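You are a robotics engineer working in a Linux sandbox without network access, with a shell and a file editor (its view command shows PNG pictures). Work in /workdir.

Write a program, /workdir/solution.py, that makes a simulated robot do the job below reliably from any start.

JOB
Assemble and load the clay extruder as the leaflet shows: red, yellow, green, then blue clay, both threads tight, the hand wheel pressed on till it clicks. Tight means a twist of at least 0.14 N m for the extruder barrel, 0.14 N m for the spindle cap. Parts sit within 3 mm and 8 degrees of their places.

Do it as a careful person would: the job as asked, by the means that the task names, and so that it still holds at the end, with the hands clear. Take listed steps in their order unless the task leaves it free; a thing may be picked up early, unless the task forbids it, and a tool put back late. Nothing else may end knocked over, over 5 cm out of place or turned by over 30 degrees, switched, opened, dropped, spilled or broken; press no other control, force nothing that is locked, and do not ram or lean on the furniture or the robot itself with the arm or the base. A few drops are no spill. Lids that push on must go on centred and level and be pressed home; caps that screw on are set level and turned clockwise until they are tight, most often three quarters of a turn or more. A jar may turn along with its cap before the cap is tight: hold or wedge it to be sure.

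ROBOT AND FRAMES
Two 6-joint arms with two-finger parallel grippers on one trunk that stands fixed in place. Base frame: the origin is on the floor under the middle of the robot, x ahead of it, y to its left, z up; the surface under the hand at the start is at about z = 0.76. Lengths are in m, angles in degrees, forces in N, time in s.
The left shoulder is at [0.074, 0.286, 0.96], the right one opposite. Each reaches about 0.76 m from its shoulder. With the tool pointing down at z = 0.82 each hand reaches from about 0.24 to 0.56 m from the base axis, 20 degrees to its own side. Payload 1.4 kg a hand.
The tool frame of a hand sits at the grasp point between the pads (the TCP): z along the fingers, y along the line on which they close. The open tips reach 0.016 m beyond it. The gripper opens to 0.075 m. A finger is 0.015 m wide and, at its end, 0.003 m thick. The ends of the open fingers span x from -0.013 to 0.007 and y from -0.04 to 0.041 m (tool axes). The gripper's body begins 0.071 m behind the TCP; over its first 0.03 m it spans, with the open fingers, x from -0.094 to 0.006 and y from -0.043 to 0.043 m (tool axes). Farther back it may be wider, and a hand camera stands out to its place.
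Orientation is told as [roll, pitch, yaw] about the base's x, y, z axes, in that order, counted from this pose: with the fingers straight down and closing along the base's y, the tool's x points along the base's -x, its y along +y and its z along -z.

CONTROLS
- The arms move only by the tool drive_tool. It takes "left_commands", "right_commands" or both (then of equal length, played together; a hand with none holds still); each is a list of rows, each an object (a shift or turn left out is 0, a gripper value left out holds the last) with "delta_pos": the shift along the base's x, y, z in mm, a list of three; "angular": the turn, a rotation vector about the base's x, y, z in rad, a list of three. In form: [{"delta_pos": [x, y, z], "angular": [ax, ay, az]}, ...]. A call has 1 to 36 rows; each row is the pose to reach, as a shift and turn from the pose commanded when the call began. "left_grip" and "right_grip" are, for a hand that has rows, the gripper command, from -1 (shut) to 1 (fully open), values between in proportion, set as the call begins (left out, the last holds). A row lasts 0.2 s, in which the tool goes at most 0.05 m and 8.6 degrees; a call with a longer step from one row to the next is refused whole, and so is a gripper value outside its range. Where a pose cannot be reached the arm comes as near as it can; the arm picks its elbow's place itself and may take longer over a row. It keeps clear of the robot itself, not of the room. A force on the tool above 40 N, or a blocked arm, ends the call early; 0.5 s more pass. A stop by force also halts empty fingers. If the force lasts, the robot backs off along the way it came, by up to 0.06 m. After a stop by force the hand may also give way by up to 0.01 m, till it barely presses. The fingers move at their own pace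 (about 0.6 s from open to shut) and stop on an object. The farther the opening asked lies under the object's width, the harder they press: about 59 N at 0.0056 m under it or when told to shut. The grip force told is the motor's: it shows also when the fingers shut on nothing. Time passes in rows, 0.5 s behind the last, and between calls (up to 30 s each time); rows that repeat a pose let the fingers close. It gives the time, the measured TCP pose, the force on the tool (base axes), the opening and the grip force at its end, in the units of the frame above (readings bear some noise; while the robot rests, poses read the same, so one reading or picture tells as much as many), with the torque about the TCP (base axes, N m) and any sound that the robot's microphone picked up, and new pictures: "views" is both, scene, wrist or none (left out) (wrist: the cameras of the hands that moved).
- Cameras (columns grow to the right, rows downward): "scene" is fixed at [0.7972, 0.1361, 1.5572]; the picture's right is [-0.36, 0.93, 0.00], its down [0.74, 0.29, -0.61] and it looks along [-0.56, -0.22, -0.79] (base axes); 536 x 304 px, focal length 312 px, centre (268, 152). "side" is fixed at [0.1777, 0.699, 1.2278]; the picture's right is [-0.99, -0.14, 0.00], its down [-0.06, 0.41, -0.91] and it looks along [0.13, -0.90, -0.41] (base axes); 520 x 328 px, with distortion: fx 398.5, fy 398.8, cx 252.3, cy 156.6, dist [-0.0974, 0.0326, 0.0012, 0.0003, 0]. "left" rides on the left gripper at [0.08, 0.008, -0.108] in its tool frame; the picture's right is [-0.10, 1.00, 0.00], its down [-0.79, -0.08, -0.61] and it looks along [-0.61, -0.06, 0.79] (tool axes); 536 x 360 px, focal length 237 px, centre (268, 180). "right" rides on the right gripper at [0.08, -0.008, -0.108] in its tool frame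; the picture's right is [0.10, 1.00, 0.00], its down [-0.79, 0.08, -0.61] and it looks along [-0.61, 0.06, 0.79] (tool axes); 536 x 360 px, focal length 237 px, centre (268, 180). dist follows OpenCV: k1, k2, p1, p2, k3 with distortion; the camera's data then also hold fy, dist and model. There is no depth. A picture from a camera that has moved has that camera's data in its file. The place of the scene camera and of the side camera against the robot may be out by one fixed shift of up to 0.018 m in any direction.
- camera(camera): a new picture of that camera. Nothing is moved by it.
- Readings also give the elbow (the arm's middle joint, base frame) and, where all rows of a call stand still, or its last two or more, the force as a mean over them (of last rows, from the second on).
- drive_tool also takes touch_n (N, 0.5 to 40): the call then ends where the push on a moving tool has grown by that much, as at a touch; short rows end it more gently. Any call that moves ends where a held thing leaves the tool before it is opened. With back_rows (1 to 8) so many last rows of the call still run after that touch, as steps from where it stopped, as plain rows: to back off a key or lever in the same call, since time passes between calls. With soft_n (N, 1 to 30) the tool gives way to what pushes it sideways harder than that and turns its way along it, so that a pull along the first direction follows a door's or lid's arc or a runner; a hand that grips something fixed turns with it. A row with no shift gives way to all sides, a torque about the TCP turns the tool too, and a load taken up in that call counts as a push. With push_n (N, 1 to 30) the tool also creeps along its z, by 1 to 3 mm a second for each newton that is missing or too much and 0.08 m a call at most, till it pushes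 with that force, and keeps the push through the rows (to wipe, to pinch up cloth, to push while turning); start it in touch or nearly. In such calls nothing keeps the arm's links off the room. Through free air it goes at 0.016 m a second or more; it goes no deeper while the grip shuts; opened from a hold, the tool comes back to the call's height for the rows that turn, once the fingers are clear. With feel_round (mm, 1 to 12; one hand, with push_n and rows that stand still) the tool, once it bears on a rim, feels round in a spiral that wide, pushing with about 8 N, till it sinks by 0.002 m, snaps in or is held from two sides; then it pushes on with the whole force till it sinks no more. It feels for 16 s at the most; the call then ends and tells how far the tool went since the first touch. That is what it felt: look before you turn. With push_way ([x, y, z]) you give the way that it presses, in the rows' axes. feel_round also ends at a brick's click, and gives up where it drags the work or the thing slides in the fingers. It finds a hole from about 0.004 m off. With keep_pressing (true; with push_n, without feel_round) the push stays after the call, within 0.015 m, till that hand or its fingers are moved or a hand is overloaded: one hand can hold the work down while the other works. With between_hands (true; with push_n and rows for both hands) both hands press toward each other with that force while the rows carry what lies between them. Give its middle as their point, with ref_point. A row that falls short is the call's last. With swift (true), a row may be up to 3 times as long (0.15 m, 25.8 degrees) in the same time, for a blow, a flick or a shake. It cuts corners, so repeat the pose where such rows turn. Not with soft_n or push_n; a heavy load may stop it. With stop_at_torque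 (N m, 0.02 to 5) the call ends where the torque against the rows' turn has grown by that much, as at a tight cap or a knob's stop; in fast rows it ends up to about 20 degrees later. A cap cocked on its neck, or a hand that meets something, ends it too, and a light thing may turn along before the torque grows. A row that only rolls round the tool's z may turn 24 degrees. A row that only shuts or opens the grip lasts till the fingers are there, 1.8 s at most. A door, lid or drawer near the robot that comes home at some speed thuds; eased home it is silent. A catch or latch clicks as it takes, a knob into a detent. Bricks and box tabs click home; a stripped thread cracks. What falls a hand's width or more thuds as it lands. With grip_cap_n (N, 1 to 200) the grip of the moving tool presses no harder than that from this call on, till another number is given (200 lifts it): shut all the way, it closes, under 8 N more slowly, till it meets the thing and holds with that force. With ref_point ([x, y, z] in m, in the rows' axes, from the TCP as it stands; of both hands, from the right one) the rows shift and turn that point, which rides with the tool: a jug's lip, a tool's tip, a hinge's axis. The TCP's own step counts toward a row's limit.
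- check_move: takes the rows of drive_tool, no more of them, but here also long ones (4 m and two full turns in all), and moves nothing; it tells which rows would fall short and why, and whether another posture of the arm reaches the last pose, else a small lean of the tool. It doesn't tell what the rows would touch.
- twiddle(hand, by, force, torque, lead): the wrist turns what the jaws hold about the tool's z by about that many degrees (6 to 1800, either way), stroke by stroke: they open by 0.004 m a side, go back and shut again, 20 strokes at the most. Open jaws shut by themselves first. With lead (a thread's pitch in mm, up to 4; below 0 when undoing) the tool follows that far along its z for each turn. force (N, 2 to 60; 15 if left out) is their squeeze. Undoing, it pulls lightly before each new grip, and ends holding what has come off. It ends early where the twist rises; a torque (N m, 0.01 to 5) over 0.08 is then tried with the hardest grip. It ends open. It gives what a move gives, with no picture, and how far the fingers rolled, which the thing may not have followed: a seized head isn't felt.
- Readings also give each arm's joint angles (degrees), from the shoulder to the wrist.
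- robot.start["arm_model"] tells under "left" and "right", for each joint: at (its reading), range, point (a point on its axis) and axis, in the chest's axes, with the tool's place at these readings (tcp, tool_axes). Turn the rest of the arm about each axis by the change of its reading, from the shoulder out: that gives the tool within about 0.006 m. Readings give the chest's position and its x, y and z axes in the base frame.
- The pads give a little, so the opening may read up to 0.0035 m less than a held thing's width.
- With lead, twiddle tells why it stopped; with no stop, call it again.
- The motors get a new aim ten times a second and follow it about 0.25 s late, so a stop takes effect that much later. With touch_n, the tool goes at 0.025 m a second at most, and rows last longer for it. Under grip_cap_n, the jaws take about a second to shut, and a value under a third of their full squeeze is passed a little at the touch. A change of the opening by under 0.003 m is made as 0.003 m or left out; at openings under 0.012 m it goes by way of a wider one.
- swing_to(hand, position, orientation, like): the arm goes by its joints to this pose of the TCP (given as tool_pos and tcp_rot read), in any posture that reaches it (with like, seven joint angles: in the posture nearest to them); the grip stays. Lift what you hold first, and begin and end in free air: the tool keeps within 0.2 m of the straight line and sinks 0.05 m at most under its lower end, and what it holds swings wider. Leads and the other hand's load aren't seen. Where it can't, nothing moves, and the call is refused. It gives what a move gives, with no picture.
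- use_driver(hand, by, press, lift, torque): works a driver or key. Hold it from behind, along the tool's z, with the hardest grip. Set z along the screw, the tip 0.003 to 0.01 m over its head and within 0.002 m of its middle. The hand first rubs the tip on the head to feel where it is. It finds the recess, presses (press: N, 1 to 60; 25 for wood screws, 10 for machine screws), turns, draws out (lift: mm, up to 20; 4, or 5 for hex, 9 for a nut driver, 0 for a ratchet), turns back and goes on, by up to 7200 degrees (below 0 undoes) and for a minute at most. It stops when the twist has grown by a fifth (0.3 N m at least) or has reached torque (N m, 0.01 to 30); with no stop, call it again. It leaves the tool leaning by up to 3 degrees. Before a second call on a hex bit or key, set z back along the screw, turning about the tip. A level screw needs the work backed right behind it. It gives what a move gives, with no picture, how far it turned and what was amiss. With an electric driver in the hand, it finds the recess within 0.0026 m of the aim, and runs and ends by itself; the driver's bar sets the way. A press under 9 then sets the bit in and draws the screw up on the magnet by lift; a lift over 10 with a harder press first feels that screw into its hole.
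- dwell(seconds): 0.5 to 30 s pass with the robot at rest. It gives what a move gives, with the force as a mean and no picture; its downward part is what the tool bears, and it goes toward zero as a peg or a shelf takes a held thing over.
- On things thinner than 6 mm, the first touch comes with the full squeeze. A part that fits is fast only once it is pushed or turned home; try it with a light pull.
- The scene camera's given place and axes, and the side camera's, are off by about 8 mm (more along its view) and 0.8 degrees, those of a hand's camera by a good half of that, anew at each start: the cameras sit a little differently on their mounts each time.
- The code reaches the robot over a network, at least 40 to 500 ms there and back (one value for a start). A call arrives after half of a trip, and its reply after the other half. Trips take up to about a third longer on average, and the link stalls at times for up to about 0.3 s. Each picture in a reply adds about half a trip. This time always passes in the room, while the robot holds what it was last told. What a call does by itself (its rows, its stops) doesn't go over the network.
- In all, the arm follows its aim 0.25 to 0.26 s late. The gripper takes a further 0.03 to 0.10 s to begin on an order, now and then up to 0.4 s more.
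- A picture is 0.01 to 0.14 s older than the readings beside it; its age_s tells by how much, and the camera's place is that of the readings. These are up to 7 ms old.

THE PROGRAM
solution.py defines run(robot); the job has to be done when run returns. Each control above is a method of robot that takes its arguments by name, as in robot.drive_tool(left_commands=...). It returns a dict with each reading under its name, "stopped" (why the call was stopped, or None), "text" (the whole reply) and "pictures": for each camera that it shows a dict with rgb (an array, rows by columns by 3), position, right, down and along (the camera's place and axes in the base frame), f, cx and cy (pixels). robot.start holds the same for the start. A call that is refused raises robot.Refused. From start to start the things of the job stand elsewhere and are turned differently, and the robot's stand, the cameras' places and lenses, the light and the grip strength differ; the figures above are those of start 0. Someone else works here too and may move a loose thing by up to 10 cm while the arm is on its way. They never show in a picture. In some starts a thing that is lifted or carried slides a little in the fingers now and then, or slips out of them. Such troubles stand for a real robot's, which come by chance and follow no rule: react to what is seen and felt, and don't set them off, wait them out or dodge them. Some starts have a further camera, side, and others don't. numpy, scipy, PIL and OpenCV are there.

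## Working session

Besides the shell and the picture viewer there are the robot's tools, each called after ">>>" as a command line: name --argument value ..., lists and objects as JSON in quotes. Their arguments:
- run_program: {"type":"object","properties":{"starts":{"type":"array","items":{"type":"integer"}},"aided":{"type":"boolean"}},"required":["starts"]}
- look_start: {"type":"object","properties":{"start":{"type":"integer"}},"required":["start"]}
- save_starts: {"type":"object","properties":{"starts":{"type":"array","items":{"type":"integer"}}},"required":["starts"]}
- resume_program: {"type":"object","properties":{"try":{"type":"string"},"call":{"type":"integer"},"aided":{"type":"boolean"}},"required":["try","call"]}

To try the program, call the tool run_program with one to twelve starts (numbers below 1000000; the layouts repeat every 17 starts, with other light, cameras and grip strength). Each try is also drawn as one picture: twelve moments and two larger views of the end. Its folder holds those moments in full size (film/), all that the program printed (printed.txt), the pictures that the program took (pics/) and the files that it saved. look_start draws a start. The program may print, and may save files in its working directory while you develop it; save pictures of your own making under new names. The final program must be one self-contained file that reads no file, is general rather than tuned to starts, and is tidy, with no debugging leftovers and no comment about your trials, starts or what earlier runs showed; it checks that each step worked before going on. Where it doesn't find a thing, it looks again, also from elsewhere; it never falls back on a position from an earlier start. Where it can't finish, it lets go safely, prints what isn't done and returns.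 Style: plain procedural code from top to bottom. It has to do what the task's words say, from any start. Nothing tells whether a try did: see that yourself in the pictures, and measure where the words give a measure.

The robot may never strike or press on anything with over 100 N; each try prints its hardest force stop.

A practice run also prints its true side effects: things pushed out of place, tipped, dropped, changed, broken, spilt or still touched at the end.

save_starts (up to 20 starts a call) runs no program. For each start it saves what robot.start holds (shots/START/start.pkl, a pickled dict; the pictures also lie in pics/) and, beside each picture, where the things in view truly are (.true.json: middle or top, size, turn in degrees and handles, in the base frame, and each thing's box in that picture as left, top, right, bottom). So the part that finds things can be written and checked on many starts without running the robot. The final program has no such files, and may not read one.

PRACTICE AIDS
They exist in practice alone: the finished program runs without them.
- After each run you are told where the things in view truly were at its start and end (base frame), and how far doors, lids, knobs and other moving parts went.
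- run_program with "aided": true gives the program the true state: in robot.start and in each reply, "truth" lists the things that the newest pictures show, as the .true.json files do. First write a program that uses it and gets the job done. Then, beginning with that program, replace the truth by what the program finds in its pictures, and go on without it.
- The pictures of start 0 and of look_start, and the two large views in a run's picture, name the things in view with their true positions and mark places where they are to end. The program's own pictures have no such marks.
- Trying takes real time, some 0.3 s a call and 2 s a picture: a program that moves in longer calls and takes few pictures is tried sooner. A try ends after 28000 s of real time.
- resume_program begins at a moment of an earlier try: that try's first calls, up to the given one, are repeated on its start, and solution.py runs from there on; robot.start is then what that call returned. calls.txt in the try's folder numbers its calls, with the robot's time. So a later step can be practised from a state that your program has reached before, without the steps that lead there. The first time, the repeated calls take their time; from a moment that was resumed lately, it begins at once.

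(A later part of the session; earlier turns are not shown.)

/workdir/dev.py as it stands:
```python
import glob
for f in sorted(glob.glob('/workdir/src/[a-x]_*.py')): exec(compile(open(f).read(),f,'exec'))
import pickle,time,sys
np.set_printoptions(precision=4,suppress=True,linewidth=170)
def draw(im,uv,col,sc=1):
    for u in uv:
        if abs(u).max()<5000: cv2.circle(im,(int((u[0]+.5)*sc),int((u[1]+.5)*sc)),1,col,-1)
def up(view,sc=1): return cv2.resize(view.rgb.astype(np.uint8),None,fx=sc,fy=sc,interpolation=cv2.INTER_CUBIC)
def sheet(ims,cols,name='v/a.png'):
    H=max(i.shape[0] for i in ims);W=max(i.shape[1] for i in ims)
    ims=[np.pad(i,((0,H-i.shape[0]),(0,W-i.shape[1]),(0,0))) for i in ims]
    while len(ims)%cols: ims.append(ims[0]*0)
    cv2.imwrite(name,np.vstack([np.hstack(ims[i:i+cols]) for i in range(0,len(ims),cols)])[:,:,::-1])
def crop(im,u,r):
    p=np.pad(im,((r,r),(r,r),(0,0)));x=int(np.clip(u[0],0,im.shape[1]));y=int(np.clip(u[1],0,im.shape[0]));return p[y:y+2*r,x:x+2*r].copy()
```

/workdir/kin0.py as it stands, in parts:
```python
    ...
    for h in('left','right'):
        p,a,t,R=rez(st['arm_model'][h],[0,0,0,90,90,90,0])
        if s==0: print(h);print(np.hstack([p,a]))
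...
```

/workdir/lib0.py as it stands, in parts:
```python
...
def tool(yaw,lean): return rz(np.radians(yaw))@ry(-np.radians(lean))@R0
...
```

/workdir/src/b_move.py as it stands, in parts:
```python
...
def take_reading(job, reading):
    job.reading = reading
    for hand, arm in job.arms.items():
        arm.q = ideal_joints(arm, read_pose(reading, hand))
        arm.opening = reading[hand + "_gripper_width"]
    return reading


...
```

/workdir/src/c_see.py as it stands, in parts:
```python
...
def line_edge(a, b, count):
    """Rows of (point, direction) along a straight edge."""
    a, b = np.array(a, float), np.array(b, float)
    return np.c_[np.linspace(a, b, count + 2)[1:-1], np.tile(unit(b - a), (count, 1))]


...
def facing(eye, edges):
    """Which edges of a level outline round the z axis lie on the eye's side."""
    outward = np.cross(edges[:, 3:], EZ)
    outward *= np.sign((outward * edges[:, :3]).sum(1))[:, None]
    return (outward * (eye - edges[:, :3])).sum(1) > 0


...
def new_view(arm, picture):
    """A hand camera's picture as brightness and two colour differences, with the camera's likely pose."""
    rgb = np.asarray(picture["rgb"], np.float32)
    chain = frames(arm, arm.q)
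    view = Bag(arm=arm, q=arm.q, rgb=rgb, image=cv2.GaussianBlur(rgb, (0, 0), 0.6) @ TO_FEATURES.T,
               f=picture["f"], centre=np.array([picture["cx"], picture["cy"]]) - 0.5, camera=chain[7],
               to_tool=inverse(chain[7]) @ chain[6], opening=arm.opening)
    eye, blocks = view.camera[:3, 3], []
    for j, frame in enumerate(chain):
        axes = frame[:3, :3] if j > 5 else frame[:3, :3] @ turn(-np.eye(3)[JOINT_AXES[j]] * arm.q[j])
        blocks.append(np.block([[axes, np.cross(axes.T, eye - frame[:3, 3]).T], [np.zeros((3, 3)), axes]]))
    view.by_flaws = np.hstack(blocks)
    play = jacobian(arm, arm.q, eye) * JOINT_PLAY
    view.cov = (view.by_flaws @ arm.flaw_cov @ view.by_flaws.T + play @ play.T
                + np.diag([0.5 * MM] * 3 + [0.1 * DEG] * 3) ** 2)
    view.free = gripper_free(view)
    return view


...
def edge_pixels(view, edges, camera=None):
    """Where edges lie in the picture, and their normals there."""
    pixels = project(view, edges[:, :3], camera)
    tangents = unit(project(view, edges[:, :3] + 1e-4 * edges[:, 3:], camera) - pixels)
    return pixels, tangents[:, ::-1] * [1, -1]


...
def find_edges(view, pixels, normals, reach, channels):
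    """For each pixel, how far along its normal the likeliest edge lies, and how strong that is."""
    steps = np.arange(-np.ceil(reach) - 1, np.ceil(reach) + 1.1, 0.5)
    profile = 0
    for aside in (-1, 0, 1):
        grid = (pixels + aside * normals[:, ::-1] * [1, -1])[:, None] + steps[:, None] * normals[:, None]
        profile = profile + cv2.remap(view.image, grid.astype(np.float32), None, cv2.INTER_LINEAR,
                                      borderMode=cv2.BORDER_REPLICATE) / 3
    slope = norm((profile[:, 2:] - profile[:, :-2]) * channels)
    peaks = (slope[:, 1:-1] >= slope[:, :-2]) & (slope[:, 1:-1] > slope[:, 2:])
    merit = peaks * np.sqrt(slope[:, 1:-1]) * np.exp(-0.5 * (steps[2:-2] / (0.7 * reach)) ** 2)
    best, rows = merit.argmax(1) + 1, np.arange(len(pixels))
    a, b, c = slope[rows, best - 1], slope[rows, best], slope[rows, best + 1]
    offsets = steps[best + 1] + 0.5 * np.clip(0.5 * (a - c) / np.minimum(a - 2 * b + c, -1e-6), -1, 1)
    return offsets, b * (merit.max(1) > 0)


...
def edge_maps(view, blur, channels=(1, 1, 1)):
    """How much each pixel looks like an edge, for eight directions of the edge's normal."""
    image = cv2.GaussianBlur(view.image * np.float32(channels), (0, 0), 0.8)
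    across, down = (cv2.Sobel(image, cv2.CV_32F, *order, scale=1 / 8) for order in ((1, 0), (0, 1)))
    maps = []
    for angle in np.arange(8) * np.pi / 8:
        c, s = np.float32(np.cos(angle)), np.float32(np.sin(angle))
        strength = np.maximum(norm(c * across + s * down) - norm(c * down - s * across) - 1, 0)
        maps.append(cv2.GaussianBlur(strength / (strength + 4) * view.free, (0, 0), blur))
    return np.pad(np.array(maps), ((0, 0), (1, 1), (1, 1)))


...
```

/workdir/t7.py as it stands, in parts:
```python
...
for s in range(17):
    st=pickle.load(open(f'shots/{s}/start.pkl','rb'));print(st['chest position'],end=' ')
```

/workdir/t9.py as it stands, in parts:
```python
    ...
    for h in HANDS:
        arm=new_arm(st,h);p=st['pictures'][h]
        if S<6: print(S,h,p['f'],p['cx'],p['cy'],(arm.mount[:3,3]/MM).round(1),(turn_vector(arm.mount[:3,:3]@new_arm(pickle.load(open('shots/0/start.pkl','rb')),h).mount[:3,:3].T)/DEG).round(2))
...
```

View /workdir/v/a.png

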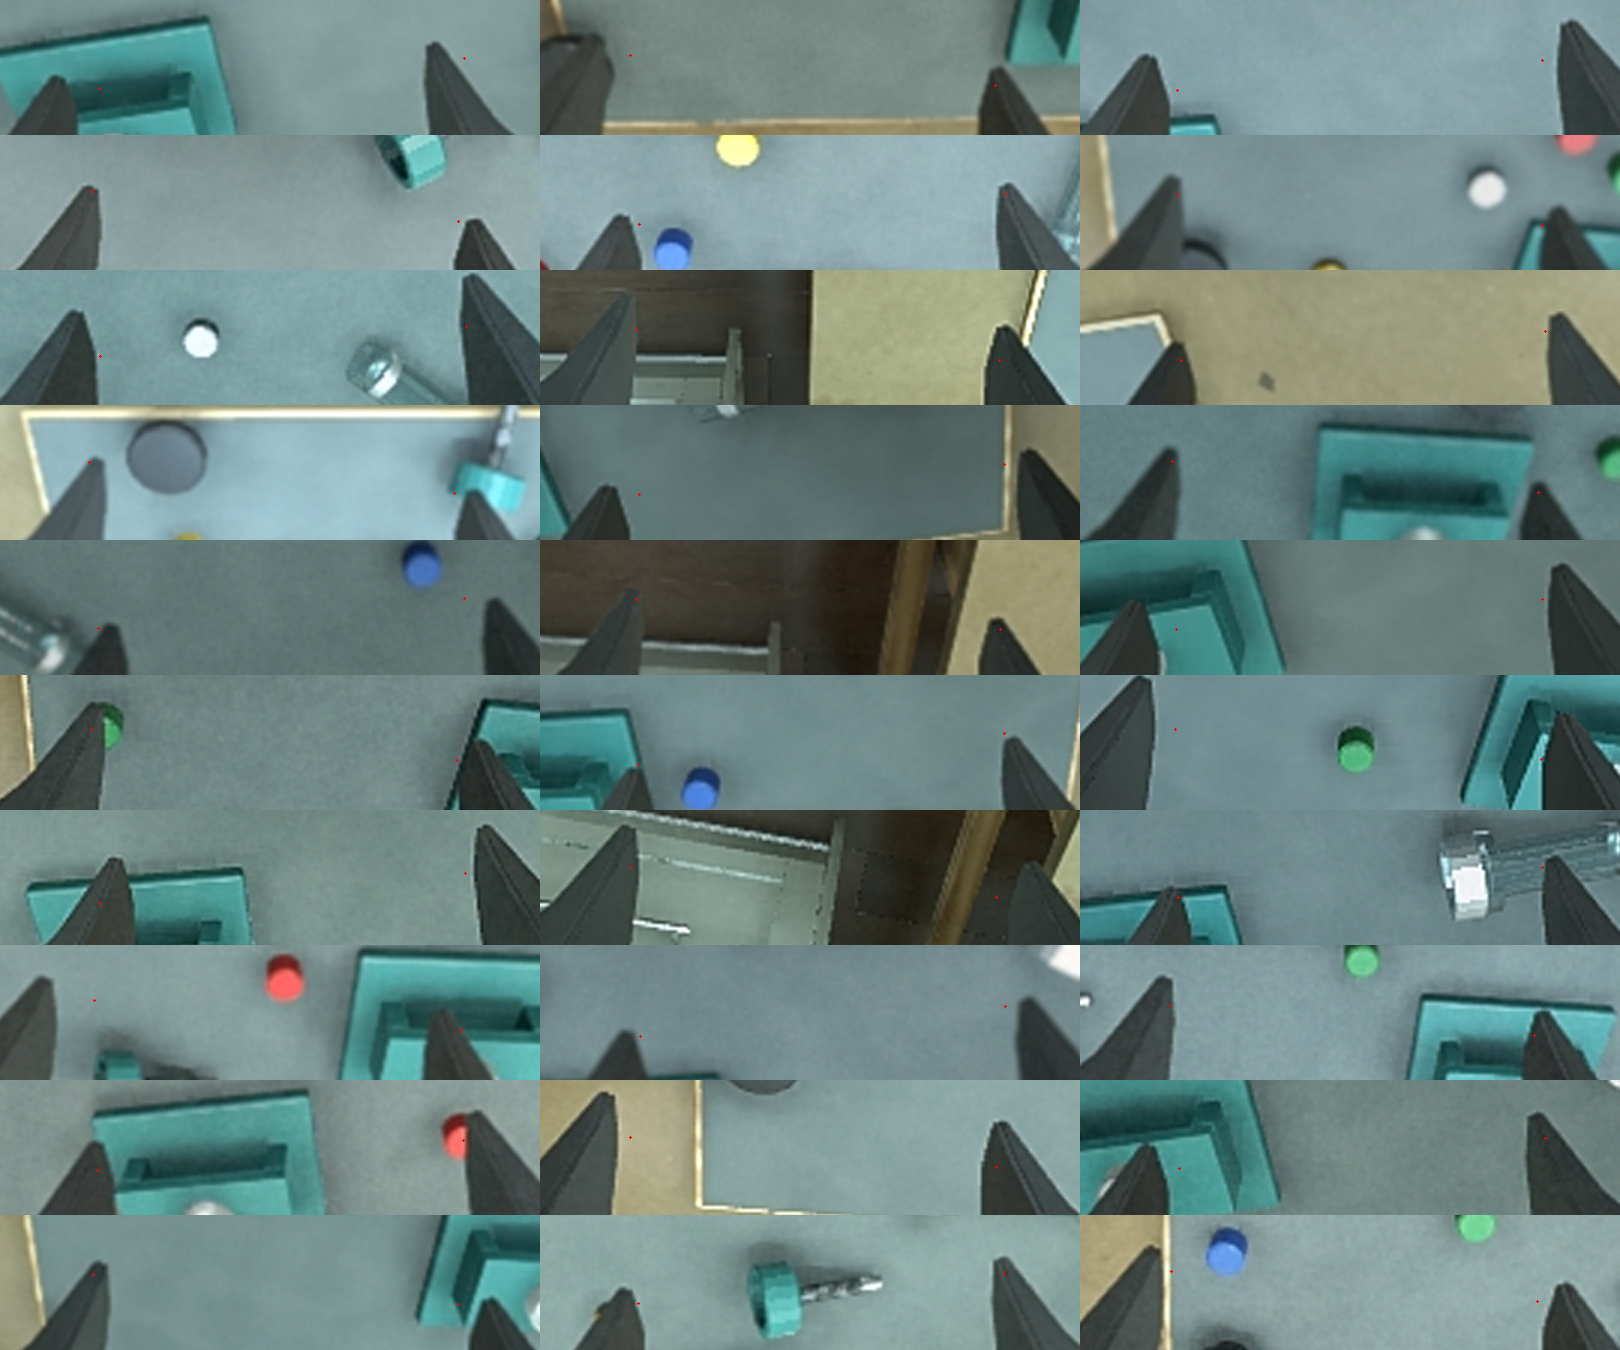

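```bash
cd /workdir && mkdir -p old && cp -r src old/src1 && rm src/*.py && cat > src/a_base.py <<'EOF'
"""Assemble and load the clay extruder with two soft arms and their hand cameras."""
from types import SimpleNamespace as Bag

import cv2
import numpy as np
from scipy.linalg import block_diag
from scipy.spatial import ConvexHull
from scipy.spatial.transform import Rotation

# ---------------------------------------------------------------- geometry

EX, EY, EZ = np.eye(3)
DEG = np.pi / 180
MM = 0.001


class Trouble(Exception):
    """A step did not work out."""


def norm(v):
    return np.linalg.norm(v, axis=-1)


def unit(v):
    return v / (np.linalg.norm(v, axis=-1, keepdims=True) + 1e-12)


def level(v):
    return v * np.array([1, 1, 0])


def heading(angle):
    return np.array([np.cos(angle), np.sin(angle), 0])


def bearing(v):
    return np.arctan2(v[..., 1], v[..., 0])


def wrapped(angle):
    return (angle + np.pi) % (2 * np.pi) - np.pi


def angle_between(a, b):
    return np.arccos(np.clip((unit(a) * unit(b)).sum(-1), -1, 1))


def turn(vector):
    return Rotation.from_rotvec(vector).as_matrix()


def turn_vector(matrix):
    return Rotation.from_matrix(matrix).as_rotvec()


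def least_turn(a, b):
    """The smallest rotation vector that takes direction a to direction b."""
    across = np.cross(a, b)
    return (unit(across) if norm(across) > 1e-9 else EX) * angle_between(a, b)


def pose(position=(0, 0, 0), rotation=np.eye(3)):
    matrix = np.eye(4)
    matrix[:3, :3], matrix[:3, 3] = rotation, position
    return matrix


def along_axis(position, axis):
    return pose(position, turn(least_turn(EZ, axis)))


def inverse(matrix):
    return pose(-matrix[:3, :3].T @ matrix[:3, 3], matrix[:3, :3].T)


def apply(matrix, points):
    return np.asarray(points) @ matrix[:3, :3].T + matrix[:3, 3]


def shifted(matrix, shift):
    return pose(matrix[:3, 3] + shift, matrix[:3, :3])


def twisted(matrix, twist):
    """The pose shifted by twist[:3] and turned about its own origin by twist[3:]."""
    return pose(matrix[:3, 3] + twist[:3], turn(twist[3:]) @ matrix[:3, :3])


def twist_between(a, b):
    return np.r_[b[:3, 3] - a[:3, 3], turn_vector(b[:3, :3] @ a[:3, :3].T)]


def swung(matrix, pivot, vector):
    """The pose turned about a point."""
    rotation = turn(vector)
    return pose(pivot - rotation @ pivot, rotation) @ matrix


def carried_twist(axes, lever):
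    """How a twist, told in these axes, shifts and turns the point at the end of the lever."""
    return np.block([[axes, np.cross(axes.T, lever).T], [np.zeros((3, 3)), axes]])


def hull(points):
    """A convex solid as the planes round it."""
    return np.unique(ConvexHull(points).equations.round(6), axis=0)


def box(x, y, z):
    return hull([(a * MM, b * MM, c * MM) for a in x for b in y for c in z])


def drum(radius, bottom, top):
    return hull([(heading(a) * radius + EZ * z) * MM for a in np.arange(16) * np.pi / 8 for z in (bottom, top)])


def distance_to(solids, points):
    return np.min([(points @ planes[:, :3].T + planes[:, 3]).max(-1) for planes in solids], 0)


def behind(solids, eye, points, margin):
    """Which points the solids, grown by the margin, hide from the eye."""
    hidden = np.zeros(len(points), bool)
    for planes in solids:
        slope = (points - eye) @ planes[:, :3].T + 1e-12
        crossing = (margin - planes[:, 3] - planes[:, :3] @ eye) / slope
        hidden |= np.where(slope < 0, crossing, 0).max(1) < np.where(slope > 0, crossing, 1).clip(max=1).min(1)
    return hidden


# ---------------------------------------------------------------- arms

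HANDS = ("left", "right")
SIDE = {"left": 1, "right": -1}
DOWN = np.diag([-1.0, 1.0, -1.0])
LINKS = np.array([[0, 0, 0], [0.02, 0, 0], [0, 0, 0.264], [0.245, 0, 0.06], [0, 0, -0.074], [0, 0, 0]])
TOOL = pose((-0.044, 0, -0.1663), DOWN)
LINK_POSES = [pose(link) for link in LINKS] + [TOOL]
JOINT_AXES = (2, 1, 1, 1, 0, 2)
Q_LOW = np.array([-110, -80, -68, -178, -88, -118]) * DEG
Q_HIGH = np.array([110, 110, 85, -2, 88, 118]) * DEG


def tool_rotation(yaw, lean):
    """Fingers that close level and lean from straight down toward the heading yaw."""
    return turn(EZ * yaw) @ turn(-EY * lean) @ DOWN


def read_pose(reading, hand):
    rotation = Rotation.from_euler("xyz", reading[hand + "_tcp_rot"], degrees=True).as_matrix()
    return pose(reading[hand + "_tool_pos"], rotation @ DOWN)


def camera_pose(picture):
    u, _, v = np.linalg.svd(np.array([picture["right"], picture["down"], picture["along"]]).T)
    return pose(picture["position"], u @ v)


def frames(arm, q, true=True):
    """Poses of the six joints and the tool, truly or as read, for one set of joint angles or many."""
    q = np.asarray(q) + (arm.flaws[-6:] if true else 0)
    chain, matrix = [], pose(arm.base)
    for j, link in enumerate(arm.links if true else LINK_POSES):
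        matrix = matrix @ link
        if j < 6:
            a, b = (JOINT_AXES[j] + 1) % 3, (JOINT_AXES[j] + 2) % 3
            joint = np.tile(np.eye(4), q.shape[:-1] + (1, 1))
            joint[..., a, a] = joint[..., b, b] = np.cos(q[..., j])
            joint[..., b, a] = np.sin(q[..., j])
            joint[..., a, b] = -joint[..., b, a]
            matrix = matrix @ joint
        chain.append(matrix)
    return chain


def tool_pose(arm, q=None):
    return frames(arm, arm.q if q is None else q)[6]


def jacobian(arm, point):
    """Shift of a point on the hand, and the hand's turn, for each joint's turn."""
    return np.array([np.r_[np.cross(frame[:3, axis], point - frame[:3, 3]), frame[:3, axis]]
                     for frame, axis in zip(frames(arm, arm.q), JOINT_AXES)]).T


def ideal_joints(arm, target):
    """Joint angles of the flawless arm for tool poses; beyond its reach the elbow is straight."""
    wrist = target @ inverse(TOOL)
    m, w = wrist[..., :3, :3], wrist[..., :3, 3] - arm.base
    swing = bearing(w)
    c, s = np.cos(swing)[..., None], np.sin(swing)[..., None]
    ahead, aside = c * m[..., 0, :] + s * m[..., 1, :], c * m[..., 1, :] - s * m[..., 0, :]
    pitch = np.arctan2(ahead[..., 2], m[..., 2, 2])
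    x = norm(w[..., :2]) - LINKS[1, 0] - LINKS[4, 2] * np.sin(pitch)
    z = w[..., 2] - LINKS[4, 2] * np.cos(pitch)
    upper, fore = LINKS[2, 2], norm(LINKS[3])
    bend = np.arccos(np.clip((x * x + z * z - upper ** 2 - fore ** 2) / (2 * upper * fore), -1, 1))
    shoulder = np.arctan2(x, z) - np.arctan2(fore * np.sin(bend), upper + fore * np.cos(bend))
    elbow = bend - np.arctan2(LINKS[3, 0], LINKS[3, 2])
    return np.stack([swing, shoulder, elbow, pitch - shoulder - elbow,
                     -np.arcsin(np.clip(aside[..., 2], -1, 1)), np.arctan2(aside[..., 0], aside[..., 1])], -1)


def slack(q):
    """How far the joints are from their nearest limit."""
    return np.minimum(q - Q_LOW, Q_HIGH - q).min(-1)


def joints_for(arm, target):
    """Joint readings that bring the true tool to each target, and their slack (below 0: out of reach)."""
    q = ideal_joints(arm, target)
    for _ in range(5):
        q = ideal_joints(arm, target @ np.linalg.inv(tool_pose(arm, q)) @ frames(arm, q, False)[6])
    return q, np.where(norm((tool_pose(arm, q) - target)[..., :3, 3]) < MM, slack(q), -1)
EOF
cat > src/b_shapes.py <<'EOF'
# ---------------------------------------------------------------- shapes

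BOARD_TOP, TABLE_TOP = 0.769, 0.760
BOARD_HALF, MAT_HALF = (0.150, 0.300), (0.1482, 0.2984)
STAND_ON_BOARD = np.array([0.05, 0, 0])
BRIDGE_TOP, BOSS_TOP = 0.046, 0.060


def turned_shape(outlines, drums):
    """A round part, in mm about its middle: outlines of (radius, height, 1 for a mark) and opaque drums."""
    outlines = [np.array([(point + (0,))[:3] for point in outline]) * [MM, MM, 1] for outline in outlines]
    corners = np.vstack(outlines)
    heights = np.linspace(corners[:, 1].min(), corners[:, 1].max(), 2 + int(np.ptp(corners[:, 1]) / 0.012))
    heights = (heights[1:] + heights[:-1]) / 2
    radii = [max([r for r, bottom, top in drums if bottom - 5 < z / MM < top + 5], default=14) for z in heights]
    return Bag(outlines=outlines, solids=[drum(*d) for d in drums], half=corners[:, 1].max(), radius=corners[:, 0].max(),
               balls=np.c_[heights[:, None] * EZ, np.array(radii) * MM])


def plug_shape(radius, half, bevel, marks=()):
    outline = [(0, -half), (radius - bevel, -half), (radius, bevel - half), (radius, half - bevel),
               (radius - bevel, half), (0, half)]
    return turned_shape([outline] + list(marks), [(radius, bevel - half, half - bevel), (radius - bevel, -half, half)])


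PELLET = plug_shape(9.5, 9, 1.3)
DIE = plug_shape(11, 5.5, 1.2, [[(4, 5.5), (3.7, 5.5, 1), (3.4, 5.5)], [(3.4, -5.5), (3.7, -5.5, 1), (4, -5.5)]])
PISTON = plug_shape(9.8, 7, 1.2, [[(10, -2), (10, -1.5, 1), (10, 1.5, 1), (10, 2)]])
BARREL = turned_shape([[(19, -54), (20.8, -54, 1), (21.6, -53), (21.6, -40, 1), (19, -40)],
                       [(13, 35), (14.2, 35, 1), (14.2, 40, 1), (13, 40)],
                       [(13.5, -30), (13.5, 54), (11, 54)]], [(21.6, -54, -40), (14.2, 35, 40)])
CAP = turned_shape([[(14, -30), (14, -36, 1), (18.5, -36), (20, -34.5), (20, -17.5), (18.5, -16), (4.8, -16),
                     (4.8, 26), (4, 26), (4, 36), (0, 36)]], [(19.8, -36, -16), (4.8, -16, 36)])
WHEEL = turned_shape([[(0, -13), (11.5, -13), (12, -12.5), (12, 0), (20, 0), (21.8, 1.8), (21.8, 11.2), (20, 13), (0, 13)]],
                     [(12, -13, 0), (21.8, 1.8, 11.2), (20, 0, 13)])
STAND = Bag(solids=[box((-50, 50), (-60, 60), (0, 11.5)), box((-24.5, 24.5), (-45.6, 45.6), (0, 46)), drum(15, 46, 60)])
MAT = Bag(solids=[])

FINGER_EDGES = np.array([[(5, 3, 14), (5.5, 7.3, -12)], [(5.5, 8.3, -15), (5, 23, -47)], [(-5, 0, 14), (-45, 2, -29)],
                         [(5, 1, 16), (5, 2, 16)]]) * MM
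FINGER_PIECES = np.array([[(5, 0, 16), (5, 3, 16), (-4, 0, 16), (-4, 3, 16), (5.5, 0, -13), (5.5, 7.3, -13), (-30, 0, -13),
                           (-30, 7.3, -13)],
                          [(5.5, 0, -13), (5.5, 7.3, -13), (-30, 0, -13), (-30, 7.3, -13), (5.5, 3, -68), (5.5, 30, -62),
                           (-82, 3, -68), (-82, 30, -68)]]) * MM
FINGER = [hull(piece) for piece in FINGER_PIECES]
PALM = [box((-94, 7), (-46, 46), (-110, -62)), box((-80, -8), (-36, 36), (-200, -110)),
        box((66, 98), (-24, 24), (-132, -116))]
FINGER_BALLS = np.array([[2.5, 1.5, 13, 3], [-2, 1.5, 12.5, 3.5], [1, 2, 4, 5], [-9, 2, 3, 5], [-1, 3, -10, 7],
                         [-19, 3, -11, 7], [-4, 6, -28, 10], [-31, 5, -29, 10], [-8, 13, -50, 14], [-48, 12, -52, 15],
                         [-8, 14, -68, 15], [-72, 12, -70, 16]]) * MM
PALM_BALLS = np.array([[x, y, -90, 24] for x in (-16, -44, -72) for y in (-24, 24)]
                      + [[-44, 0, -125, 38], [-44, 0, -170, 46], [83, 0, -112, 20], [52, 0, -125, 10],
                         [22, 0, -130, 12]]) * MM


def line_edge(a, b, count):
    """Rows of (point, direction) along a straight edge."""
    a, b = np.array(a, float), np.array(b, float)
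    return np.c_[np.linspace(a, b, count + 2)[1:-1], np.tile(unit(b - a), (count, 1))]


def square_edge(x, y, z, count):
    corners = [(-x, -y, z), (-x, y, z), (x, y, z), (x, -y, z), (-x, -y, z)]
    return np.vstack([line_edge(a, b, count) for a, b in zip(corners, corners[1:])])


def ring_edge(radius, z):
    angles = np.linspace(0, 2 * np.pi, 8 + int(radius * 2600), endpoint=False)
    c, s = np.cos(angles), np.sin(angles)
    return np.c_[radius * c, radius * s, z + 0 * c, -s, c, 0 * c]


def facing(eye, edges):
    """Which edges of a level outline round the z axis lie on the eye's side."""
    outward = np.cross(edges[:, 3:], EZ)
    return (outward * edges[:, :3]).sum(1) * (outward * (eye - edges[:, :3])).sum(1) > 0


def stand_edges(eye):
    foot, plate = square_edge(0.05, 0.06, 0, 24), square_edge(0.0496, 0.06, 0.011, 24)
    rim = ring_edge(0.0148, BOSS_TOP)
    return np.vstack([foot[facing(eye, foot)], plate[~facing(eye, plate)], square_edge(0.0245, 0.0456, 0.0459, 20),
                      rim[~facing(eye, rim)], ring_edge(0.0116, BOSS_TOP)])


def turned_edges(outline, eye):
    """The silhouette of an outline turned about the z axis, and the marks on it that face the eye."""
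    points, edges = outline[:, :2], [np.zeros((0, 6))]
    normals = np.diff(points, axis=0)[:, ::-1] * [1, -1]
    for (radius, z), mark, before, after in zip(points[1:], outline[1:, 2], normals, normals[1:]):
        ring = ring_edge(radius, z)
        sight = np.c_[ring[:, :2] @ eye[:2] / radius - radius, eye[2] - ring[:, 2]]
        if mark:
            edges.append(ring[(sight @ before > 0) | (sight @ after > 0)])
        elif before[0] * after[1] > before[1] * after[0]:
            edges.append(ring[(sight @ before > 0) != (sight @ after > 0)])
    for (radius, bottom), (other, top) in zip(points, points[1:]):
        if abs(radius - other) < 1e-4 and top - bottom > 3.5 * MM and norm(eye[:2]) > radius:
            for side in (-1, 1):
                foot = radius * heading(bearing(eye) + side * np.arccos(radius / norm(eye[:2])))
                edges.append(line_edge(foot + EZ * bottom, foot + EZ * top, int(((top - bottom) / MM) ** 0.75)))
    return np.vstack(edges)


def finger_edges(opening):
    edges = np.vstack([line_edge(a + EY * opening / 2, b + EY * opening / 2, count)
                       for (a, b), count in zip(FINGER_EDGES, (14, 16, 18, 3))])
    return np.vstack([edges, edges * [1, -1, 1, 1, -1, 1]])


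def hand_solids(opening):
    finger = [planes - np.outer(planes[:, 1] * opening / 2, [0, 0, 0, 1]) for planes in FINGER]
    return finger + [planes * [1, -1, 1, 1] for planes in finger] + PALM


def placed(matrix, edges):
    return np.c_[apply(matrix, edges[:, :3]), edges[:, 3:] @ matrix[:3, :3].T]


# ---------------------------------------------------------------- what is known, and how well

JOINT_PLAY = np.array([0.2, 0.2, 0.2, 0.25, 0.2, 0.2]) * DEG


def new_slots(job, spreads):
    """Room in the one covariance that ties together the arms' flaws and the places of all things."""
    job.cov = block_diag(job.cov, np.diag(np.square(spreads)))
    return slice(len(job.cov) - len(spreads), len(job.cov))


def new_thing(job, name, shape, matrix, parent=None, spreads=np.zeros(6)):
    thing = Bag(name=name, shape=shape, pose=matrix, parent=parent, slots=new_slots(job, spreads), state="lost")
    job.things.append(thing)
    return thing


def new_arm(job, start, hand):
    """An arm's flaws are a small twist in each joint and in the tool, and each joint's passing play."""
    points = np.array(start["arm_model"][hand]["point"]) + start["chest position"]
    spreads = np.tile([1.5 * MM] * 3 + [0.5 * DEG] * 3, (8, 1))
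    spreads[0] = [10 * MM] * 3 + [1.2 * DEG] * 3
    spreads[range(6), 3 + np.array(JOINT_AXES)] = np.array([1.5, 1.5, 2, 3, 3, 3]) * DEG
    spreads[7] = JOINT_PLAY
    arm = Bag(name=hand, shape=None, base=np.r_[points[0, :2], points[1, 2]], flaws=np.zeros(48), links=LINK_POSES,
              slots=new_slots(job, spreads.ravel()), held=None, opening=start[hand + "_gripper_width"],
              mount=inverse(read_pose(start, hand)) @ camera_pose(start["pictures"][hand]),
              drag=FRICTION.copy(), sag=np.zeros(6), kick=1.25 * FRICTION)
    arm.camera = new_thing(job, hand + " camera", None, arm.mount, arm, [2.5 * MM] * 3 + [0.5 * DEG] * 3)
    arm.q = arm.aim = ideal_joints(arm, read_pose(start, hand))
    return arm


def is_arm(thing):
    return thing.name in HANDS


def world_pose(thing):
    if thing is None:
        return np.eye(4)
    return tool_pose(thing) if is_arm(thing) else world_pose(thing.parent) @ thing.pose


def place_of(thing):
    return world_pose(thing)[:3, 3]


def axis_of(thing):
    return world_pose(thing)[:3, 2]


def sensitivity(job, thing, point):
    """How a point on the thing shifts and turns with each of the unknowns."""
    rows = np.zeros((6, len(job.cov)))
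    if thing is not None and is_arm(thing):
        chain = frames(thing, thing.q)
        before = [a[:3, :3] @ link[:3, :3] for a, link in zip([np.eye(4)] + chain, thing.links)]
        rows[:, thing.slots] = np.hstack([carried_twist(axes, point - frame[:3, 3]) for axes, frame in zip(before, chain)]
                                         + [jacobian(thing, point)])
    elif thing is not None:
        rows = sensitivity(job, thing.parent, point)
        rows[:, thing.slots] = carried_twist(world_pose(thing.parent)[:3, :3], point - place_of(thing))
    return rows


def correct(job, change):
    for thing in job.things:
        thing.pose = twisted(thing.pose, change[thing.slots])
    for arm in job.arms:
        arm.flaws = arm.flaws + change[arm.slots]
        arm.links = [link @ twisted(np.eye(4), twist) for link, twist in zip(LINK_POSES, arm.flaws.reshape(8, 6))]


def doubt(job, thing, shift, tilt=0.0, axes=np.eye(3)):
    """Allow that the thing has shifted and turned by about so much along these axes of the room."""
    axes = world_pose(thing.parent)[:3, :3].T @ axes
    root = block_diag(axes * shift, axes * tilt)
    job.cov[thing.slots, thing.slots] += root @ root.T


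def put(job, thing, state, parent, matrix, shift, tilt, axes=np.eye(3)):
    """Start afresh from this pose of the thing in the room."""
    thing.state, thing.parent, thing.pose = state, parent, inverse(world_pose(parent)) @ matrix
    job.cov[thing.slots] = job.cov[:, thing.slots] = 0
    doubt(job, thing, shift, tilt, axes)


def note_joints(job, arm, q, least=0.0):
    """Take over new joint readings; the farther the arm has moved, the less is known of its play."""
    keep = np.exp(-(norm(q - arm.q) + least) / (15 * DEG))
    play = slice(arm.slots.stop - 6, arm.slots.stop)
    arm.q, arm.flaws = q, np.r_[arm.flaws[:-6], keep * arm.flaws[-6:]]
    job.cov[play] *= keep
    job.cov[:, play] *= keep
    job.cov[play, play] += np.diag(JOINT_PLAY ** 2) * (1 - keep ** 2)


def other_arm(job, arm):
    return job.arms[1 if arm is job.arms[0] else 0]


def present(job, skip=()):
    """The things with a body whose places are known."""
    return [thing for thing in job.things
            if thing.state != "lost" and thing.shape.solids and not any(thing is other for other in skip)]
EOF
cat > src/d_see.py <<'EOF'
# ---------------------------------------------------------------- pictures

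TO_FEATURES = np.array([[0.3, 0.55, 0.15], [2.0, -2.0, 0], [0, -2.0, 2.0]], np.float32)
CHANNELS = {"mat": (0.15, 1, 1), "red": (0.3, 1, 1), "yellow": (0.3, 1, 1), "green": (0.3, 1, 1), "blue": (0.3, 1, 1),
            "die": (0.5, 1, 1)}
PIXEL_NOISE = 1.0
NEAR, FAR = (4, 3, 2, 2), (9, 7, 5, 4, 3, 2, 2)


def new_view(job, arm, picture):
    """A hand camera's picture as brightness and two colour differences, with the camera's likely pose."""
    note_joints(job, arm, ideal_joints(arm, camera_pose(picture) @ inverse(arm.mount)), 0.3 * DEG)
    rgb = np.asarray(picture["rgb"], np.float32)
    view = Bag(arm=arm, rgb=rgb, image=cv2.GaussianBlur(rgb, (0, 0), 0.6) @ TO_FEATURES.T, f=picture["f"],
               centre=np.array([picture["cx"], picture["cy"]]) - 0.5, camera=world_pose(arm.camera))
    mask = np.zeros(rgb.shape[:2], np.uint8)
    fingers = FINGER_PIECES + EY * arm.opening / 2
    palm = [(x, y, z) for x in (-0.094, 0.007) for y in (-0.05, 0.05) for z in (-0.062, -0.09)]
    for corners in [*fingers, *(fingers * [1, -1, 1]), palm]:
        pixels = project(view, corners, arm.camera.pose)
        cv2.fillConvexPoly(mask, cv2.convexHull(np.round(pixels).astype(np.int32)), 1)
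    view.free = cv2.dilate(mask, np.ones((7, 7), np.uint8)) == 0
    return view


def take_view(job, arm):
    return new_view(job, arm, job.robot.camera(camera=arm.name)["pictures"][arm.name])


def project(view, points, camera=None):
    local = apply(inverse(view.camera if camera is None else camera), points)
    return local[..., :2] / np.maximum(local[..., 2:], 1e-3) * view.f + view.centre


def ray(view, pixels):
    pixels = (np.asarray(pixels, float) - view.centre) / view.f
    return unit(np.concatenate([pixels, np.ones(pixels.shape[:-1] + (1,))], -1) @ view.camera[:3, :3].T)


def on_level(view, pixels, z):
    rays = ray(view, pixels)
    return view.camera[:3, 3] + rays * (z - view.camera[2, 3]) / np.minimum(rays[..., 2:], -1e-3)


def in_frame(view, pixels, border=4):
    return ((pixels > border) & (pixels < np.array(view.free.shape[::-1]) - border - 1)).all(-1)


def hidden(job, eye, points, skip=(), margin=1.5 * MM):
    """Which points the hands and the known things hide from the eye."""
    covered = np.zeros(len(points), bool)
    for thing in present(job, skip) + [arm for arm in job.arms if not any(arm is other for other in skip)]:
        back = inverse(world_pose(thing))
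        solids = hand_solids(thing.opening) if is_arm(thing) else thing.shape.solids
        covered |= behind(solids, apply(back, eye), apply(back, points), margin)
    return covered


def shape_edges(thing, matrix, eye):
    """The edges that the thing would show to the eye if it stood alone at this pose."""
    eye = apply(inverse(matrix), eye)
    if is_arm(thing):
        return placed(matrix, finger_edges(thing.opening))
    if thing.shape is MAT:
        return placed(matrix, square_edge(*MAT_HALF, 0, 70))
    edges = stand_edges(eye) if thing.shape is STAND else np.vstack([turned_edges(o, eye) for o in thing.shape.outlines])
    return placed(matrix, edges[~behind(thing.shape.solids, eye, edges[:, :3], -0.6 * MM)])


def edge_pixels(view, edges, camera):
    """Where edges lie in the picture, and their normals there."""
    pixels = project(view, edges[:, :3], camera)
    tangents = unit(project(view, edges[:, :3] + 1e-4 * edges[:, 3:], camera) - pixels)
    return pixels, tangents[:, ::-1] * [1, -1]


def find_edges(view, pixels, normals, reach, channels):
    """For each pixel, how far along its normal the likeliest edge lies, and how strong that is."""
    if not len(pixels):
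        return np.zeros(0), np.zeros(0)
    steps = np.arange(-reach - 1, reach + 1.1, 0.5)
    profile = 0
    for aside in (-1, 0, 1):
        grid = (pixels + aside * normals[:, ::-1] * [1, -1])[:, None] + steps[:, None] * normals[:, None]
        profile = profile + cv2.remap(view.image, grid.astype(np.float32), None, cv2.INTER_LINEAR,
                                      borderMode=cv2.BORDER_REPLICATE) / 3
    slope = norm((profile[:, 2:] - profile[:, :-2]) * channels)
    peaks = (slope[:, 1:-1] >= slope[:, :-2]) & (slope[:, 1:-1] > slope[:, 2:])
    merit = peaks * np.sqrt(slope[:, 1:-1]) * np.exp(-0.5 * (steps[2:-2] / (0.7 * reach)) ** 2)
    best, rows = merit.argmax(1) + 1, np.arange(len(pixels))
    a, b, c = slope[rows, best - 1], slope[rows, best], slope[rows, best + 1]
    offsets = steps[best + 1] + 0.5 * np.clip(0.5 * (a - c) / np.minimum(a - 2 * b + c, -1e-6), -1, 1)
    return offsets, b * (merit.max(1) > 0)


def seen_edges(job, view, thing, matrix, camera):
    edges = shape_edges(thing, matrix, camera[:3, 3])
    edges = edges[in_frame(view, project(view, edges[:, :3], camera))]
    return edges[~hidden(job, camera[:3, 3], edges[:, :3], [thing])]


def match_edges(view, edges, camera, reach, channels):
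    """Match edges to the picture. A shift d of point i moves it pull[i] @ d pixels toward its match."""
    pixels, normals = edge_pixels(view, edges, camera)
    depth = (edges[:, :3] - camera[:3, 3]) @ camera[:3, 2]
    offsets, strength = find_edges(view, pixels, normals, reach, channels)
    pull = np.c_[normals * view.f, -(normals * (pixels - view.centre)).sum(1)] / depth[:, None] @ camera[:3, :3].T
    weights = np.clip((strength - 1.5) / 6, 0, 1)
    hits = (weights * np.exp(-0.5 * (offsets / 0.8) ** 2)).sum()
    return Bag(points=edges[:, :3], pull=pull, offsets=offsets, weights=weights, hits=hits, support=hits / (len(edges) + 3))


def new_fit(job, view, things):
    """The poses of the camera and the things, and the ways in which they may be off, each scaled to 1."""
    bodies = [view.arm.camera] + list(things)
    poses = [world_pose(body) for body in bodies]
    rows = np.vstack([sensitivity(job, body, matrix[:3, 3]) for body, matrix in zip(bodies, poses)])
    root = np.linalg.cholesky(rows @ job.cov @ rows.T + np.eye(len(rows)) * 1e-10)
    return Bag(things=things, start=poses, root=root, gain=np.linalg.solve(root, rows @ job.cov).T)


def refine(job, view, fit, reaches, guess=None):
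    """Move the camera and the things, as far as their doubt allows, till their edges meet the picture's."""
    guess = np.zeros(len(fit.root)) if guess is None else guess
    for reach in (*reaches, None):
        camera, *poses = [twisted(m, twist) for m, twist in zip(fit.start, (fit.root @ guess).reshape(-1, 6))]
        matches = [match_edges(view, seen_edges(job, view, thing, matrix, camera), camera, reach or 2,
                               CHANNELS.get(thing.name, (1, 1, 1))) for thing, matrix in zip(fit.things, poses)]
        if reach is None:
            hits, count = sum(m.hits for m in matches), sum(len(m.points) for m in matches)
            return Bag(**vars(fit), guess=guess, cov=np.linalg.inv(information), camera=camera, poses=poses,
                       matches=matches, hits=hits, support=hits / (count + 3))
        rows = np.vstack([np.c_[m.pull, np.cross(m.points - matrix[:3, 3], m.pull)] @ fit.root[6 * i + 6:6 * i + 12]
                          - np.c_[m.pull, np.cross(m.points - camera[:3, 3], m.pull)] @ fit.root[:6]
                          for i, (m, matrix) in enumerate(zip(matches, poses))])
        offsets, weights = np.concatenate([m.offsets for m in matches]), np.concatenate([m.weights for m in matches])
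        step = np.zeros(len(guess))
        for scale in np.geomspace(max(reach / 2, 0.5), max(reach / 5, 0.5), 5):
            trust = weights / (1 + ((offsets - rows @ step) / scale) ** 2) ** 1.5 / PIXEL_NOISE ** 2
            information = rows.T @ (rows * trust[:, None]) + np.eye(len(guess))
            step = np.linalg.solve(information, rows.T @ (trust * offsets) - guess)
        guess = guess + step


def accept(job, view, fit):
    correct(job, fit.gain @ fit.guess)
    job.cov = job.cov - fit.gain @ (np.eye(len(fit.cov)) - fit.cov) @ fit.gain.T
    view.camera = world_pose(view.arm.camera)


def edge_maps(view, channels, free=True):
    """How much each pixel looks like an edge, for eight directions of the edge's normal."""
    image = cv2.GaussianBlur(view.image * np.float32(channels), (0, 0), 0.6)
    across, down = (cv2.Sobel(image, cv2.CV_32F, *order, scale=1 / 8) for order in ((1, 0), (0, 1)))
    aa, ad, dd = (across * across).sum(-1), (across * down).sum(-1), (down * down).sum(-1)
    maps = []
    for angle in np.arange(8) * np.pi / 8:
        c, s = float(np.cos(angle)), float(np.sin(angle))
        along = np.sqrt(np.maximum(c * c * aa + 2 * c * s * ad + s * s * dd, 0))
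        strength = np.maximum(along - np.sqrt(np.maximum(aa + dd - along * along, 0)) - 1, 0)
        maps.append(strength / (strength + 4) * (view.free | (not free)))
    return np.array(maps)


def edge_merit(maps, blur, pixels, normals):
    maps = np.pad([cv2.GaussianBlur(layer, (0, 0), blur) for layer in maps], ((0, 0), (1, 1), (1, 1)))
    bins = np.round(bearing(normals) * 8 / np.pi).astype(int) % 8
    index = np.clip(np.round(pixels).astype(int) + 1, 0, np.array(maps.shape[:0:-1]) - 1)
    return maps[bins, index[..., 1], index[..., 0]].sum(-1)


def search(job, view, fit, blurs):
    """Fit from far off: sift many guesses by their edges, then refine the best few."""
    camera, size = fit.start[0], len(fit.root)
    maps = [edge_maps(view, CHANNELS.get(thing.name, (1, 1, 1)), not is_arm(thing)) for thing in fit.things]
    edges = [shape_edges(thing, matrix, camera[:3, 3]) for thing, matrix in zip(fit.things, fit.start[1:])]
    edges = [rows[in_frame(view, project(view, rows[:, :3], camera), -40)] for rows in edges]
    edges = [rows[::1 + len(rows) // 90] for rows in edges]
    guesses = job.random.normal(size=(3000, size)) * 1.2
    for stage, blur in enumerate(blurs):
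        twists, merit = (guesses @ fit.root.T).reshape(len(guesses), -1, 6), 0
        axes = turn(twists[:, 0, 3:]) @ camera[:3, :3]
        for i, (layers, rows, matrix) in enumerate(zip(maps, edges, fit.start[1:]), 1):
            points = (rows[:, :3] - matrix[:3, 3]) @ turn(-twists[:, i, 3:])
            local = (points + (matrix[:3, 3] + twists[:, i, :3] - camera[:3, 3] - twists[:, 0, :3])[:, None]) @ axes
            pixels = local[..., :2] / np.maximum(local[..., 2:], 1e-3) * view.f + view.centre
            merit = merit + edge_merit(layers, blur, pixels, edge_pixels(view, rows, camera)[1])
        best = guesses[np.argsort(-merit)[:50]]
        guesses = np.repeat(best, 30, 0) + job.random.normal(size=(1500, size)) * 0.35 * 0.67 ** stage
    fits = [refine(job, view, fit, FAR[2:] if blurs[0] > 4 else NEAR, guess) for guess in (*best[:16:4], None)]
    return max(fits, key=lambda one: one.support + 0.002 * (one.hits - 0.5 * one.guess @ one.guess))
EOF
cat > src/c_move.py <<'EOF'
FRICTION = np.array([0.4, 1.8, 1.2, 1.35, 1.05, 1.05]) * DEG
EOF
cat >> dev.py <<'EOF'
def blank_job(st):
    job=Bag(random=np.random.default_rng(0),cov=np.zeros((0,0)),things=[]);job.arms=[new_arm(job,st,h) for h in HANDS];return job
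def start(S): return pickle.load(open('/workdir/shots/%d/start.pkl'%S,'rb'))
EOF
cat > t11.py <<'EOF'
from dev import *
import dev
# finger geometry: alternate per-picture mount fits and a shared fit of the edges' end points
views=[]
for S in range(17):
    st=start(S)
    for k in (0,1):
        job=blank_job(st);arm=job.arms[k];views.append((job,new_view(job,arm,st['pictures'][arm.name])))
st=start(10)
cnt=(14,16,18,3);G=[None]*len(views)
for it in range(6):
    A=np.eye(24)/(2*MM)**2;b=np.zeros(24);T=[];sup=[]
    for n,(job,v) in enumerate(views):
        fit=new_fit(job,v,[v.arm]);fit=search(job,v,fit,(5,3,2)) if it==0 else refine(job,v,fit,NEAR,G[n]);G[n]=fit.guess
        m=fit.matches[0];tool=fit.poses[0];loc=apply(inverse(tool),m.points);s=np.sign(loc[:,1]);loc[:,1]=abs(loc[:,1])-v.arm.opening/2
        pull=m.pull@tool[:3,:3];pull[:,1]*=s;Jp=np.zeros((len(loc),24))
        for i,p in enumerate(loc):
            best=None
            for e,(a,c) in enumerate(FINGER_EDGES):
                t=np.clip((p-a)@(c-a)/((c-a)@(c-a)),0,1);d=norm(a+t*(c-a)-p)
                if best is None or d<best[0]: best=(d,e,t)
            _,e,t=best;Jp[i,6*e:6*e+3]=pull[i]*(1-t);Jp[i,6*e+3:6*e+6]=pull[i]*t
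        Jz=np.c_[m.pull,np.cross(m.points-tool[:3,3],m.pull)]@fit.root[6:12]-np.c_[m.pull,np.cross(m.points-fit.camera[:3,3],m.pull)]@fit.root[:6]
        w=m.weights/(1+(m.offsets/.7)**2)**1.5*4
        Hzz=Jz.T@(Jz*w[:,None])+np.eye(12);Hzp=Jz.T@(Jp*w[:,None]);gz=Jz.T@(w*m.offsets)-fit.guess
        A+=Jp.T@(Jp*w[:,None])-Hzp.T@np.linalg.solve(Hzz,Hzp);b+=Jp.T@(w*m.offsets)-Hzp.T@np.linalg.solve(Hzz,gz)
        T.append(twist_between(v.arm.mount,inverse(tool)@fit.camera));sup.append(fit.support)
    FINGER_EDGES+=np.linalg.solve(A,b).reshape(4,2,3)
    T=np.array(T)/[MM,MM,MM,DEG,DEG,DEG];print(np.round(np.mean(sup),2),np.min(sup).round(2),T.mean(0).round(2),T.std(0).round(2))
print((FINGER_EDGES/MM).round(1).tolist());print(np.round(sup,2))
ims=[]
for n in (0,1,7,10,21,30):
    job,v=views[n];fit=refine(job,v,new_fit(job,v,[v.arm]),NEAR,G[n]);im=up(v,2.5);draw(im,project(v,fit.matches[0].points,fit.camera),(255,0,0),2.5);ims.append(im[320:740,250:1080])
sheet(ims,2)
EOF
python3 t11.py
```

```text
0.86 0.82 [ 0.28  0.09 -0.3   0.07 -0.5  -0.03] [4.   2.16 4.08 0.33 0.17 0.23]
0.91 0.87 [-0.36  0.08  0.17  0.07  0.04 -0.04] [3.98 2.15 4.15 0.33 0.18 0.21]
0.93 0.88 [-0.29  0.08  0.11  0.07  0.04 -0.04] [4.01 2.24 4.17 0.32 0.18 0.18]
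0.93 0.88 [-0.24  0.08  0.12  0.07  0.02 -0.04] [3.95 2.24 4.15 0.33 0.18 0.17]
0.93 0.88 [-0.21  0.08  0.13  0.07  0.01 -0.04] [3.91 2.23 4.14 0.33 0.18 0.16]
0.92 0.88 [-0.2   0.07  0.14  0.07  0.01 -0.04] [3.87 2.21 4.11 0.33 0.19 0.16]
[[[8.6, 0.7, 13.7], [9.2, 5.0, -12.3]], [[9.7, 5.0, -16.2], [10.8, 17.5, -49.2]], [[-2.1, -1.5, 11.4], [-39.2, -0.1, -34.2]], [[6.1, -0.2, 13.3], [6.6, 0.9, 13.4]]]
[0.93 0.89 0.92 0.94 0.93 0.88 0.94 0.93 0.94 0.93 0.91 0.91 0.92 0.92 0.91 0.91 0.92 0.93 0.94 0.93 0.94 0.9  0.93 0.92 0.95 0.94 0.94 0.92 0.91 0.93 0.92 0.92 0.94
 0.94]
```

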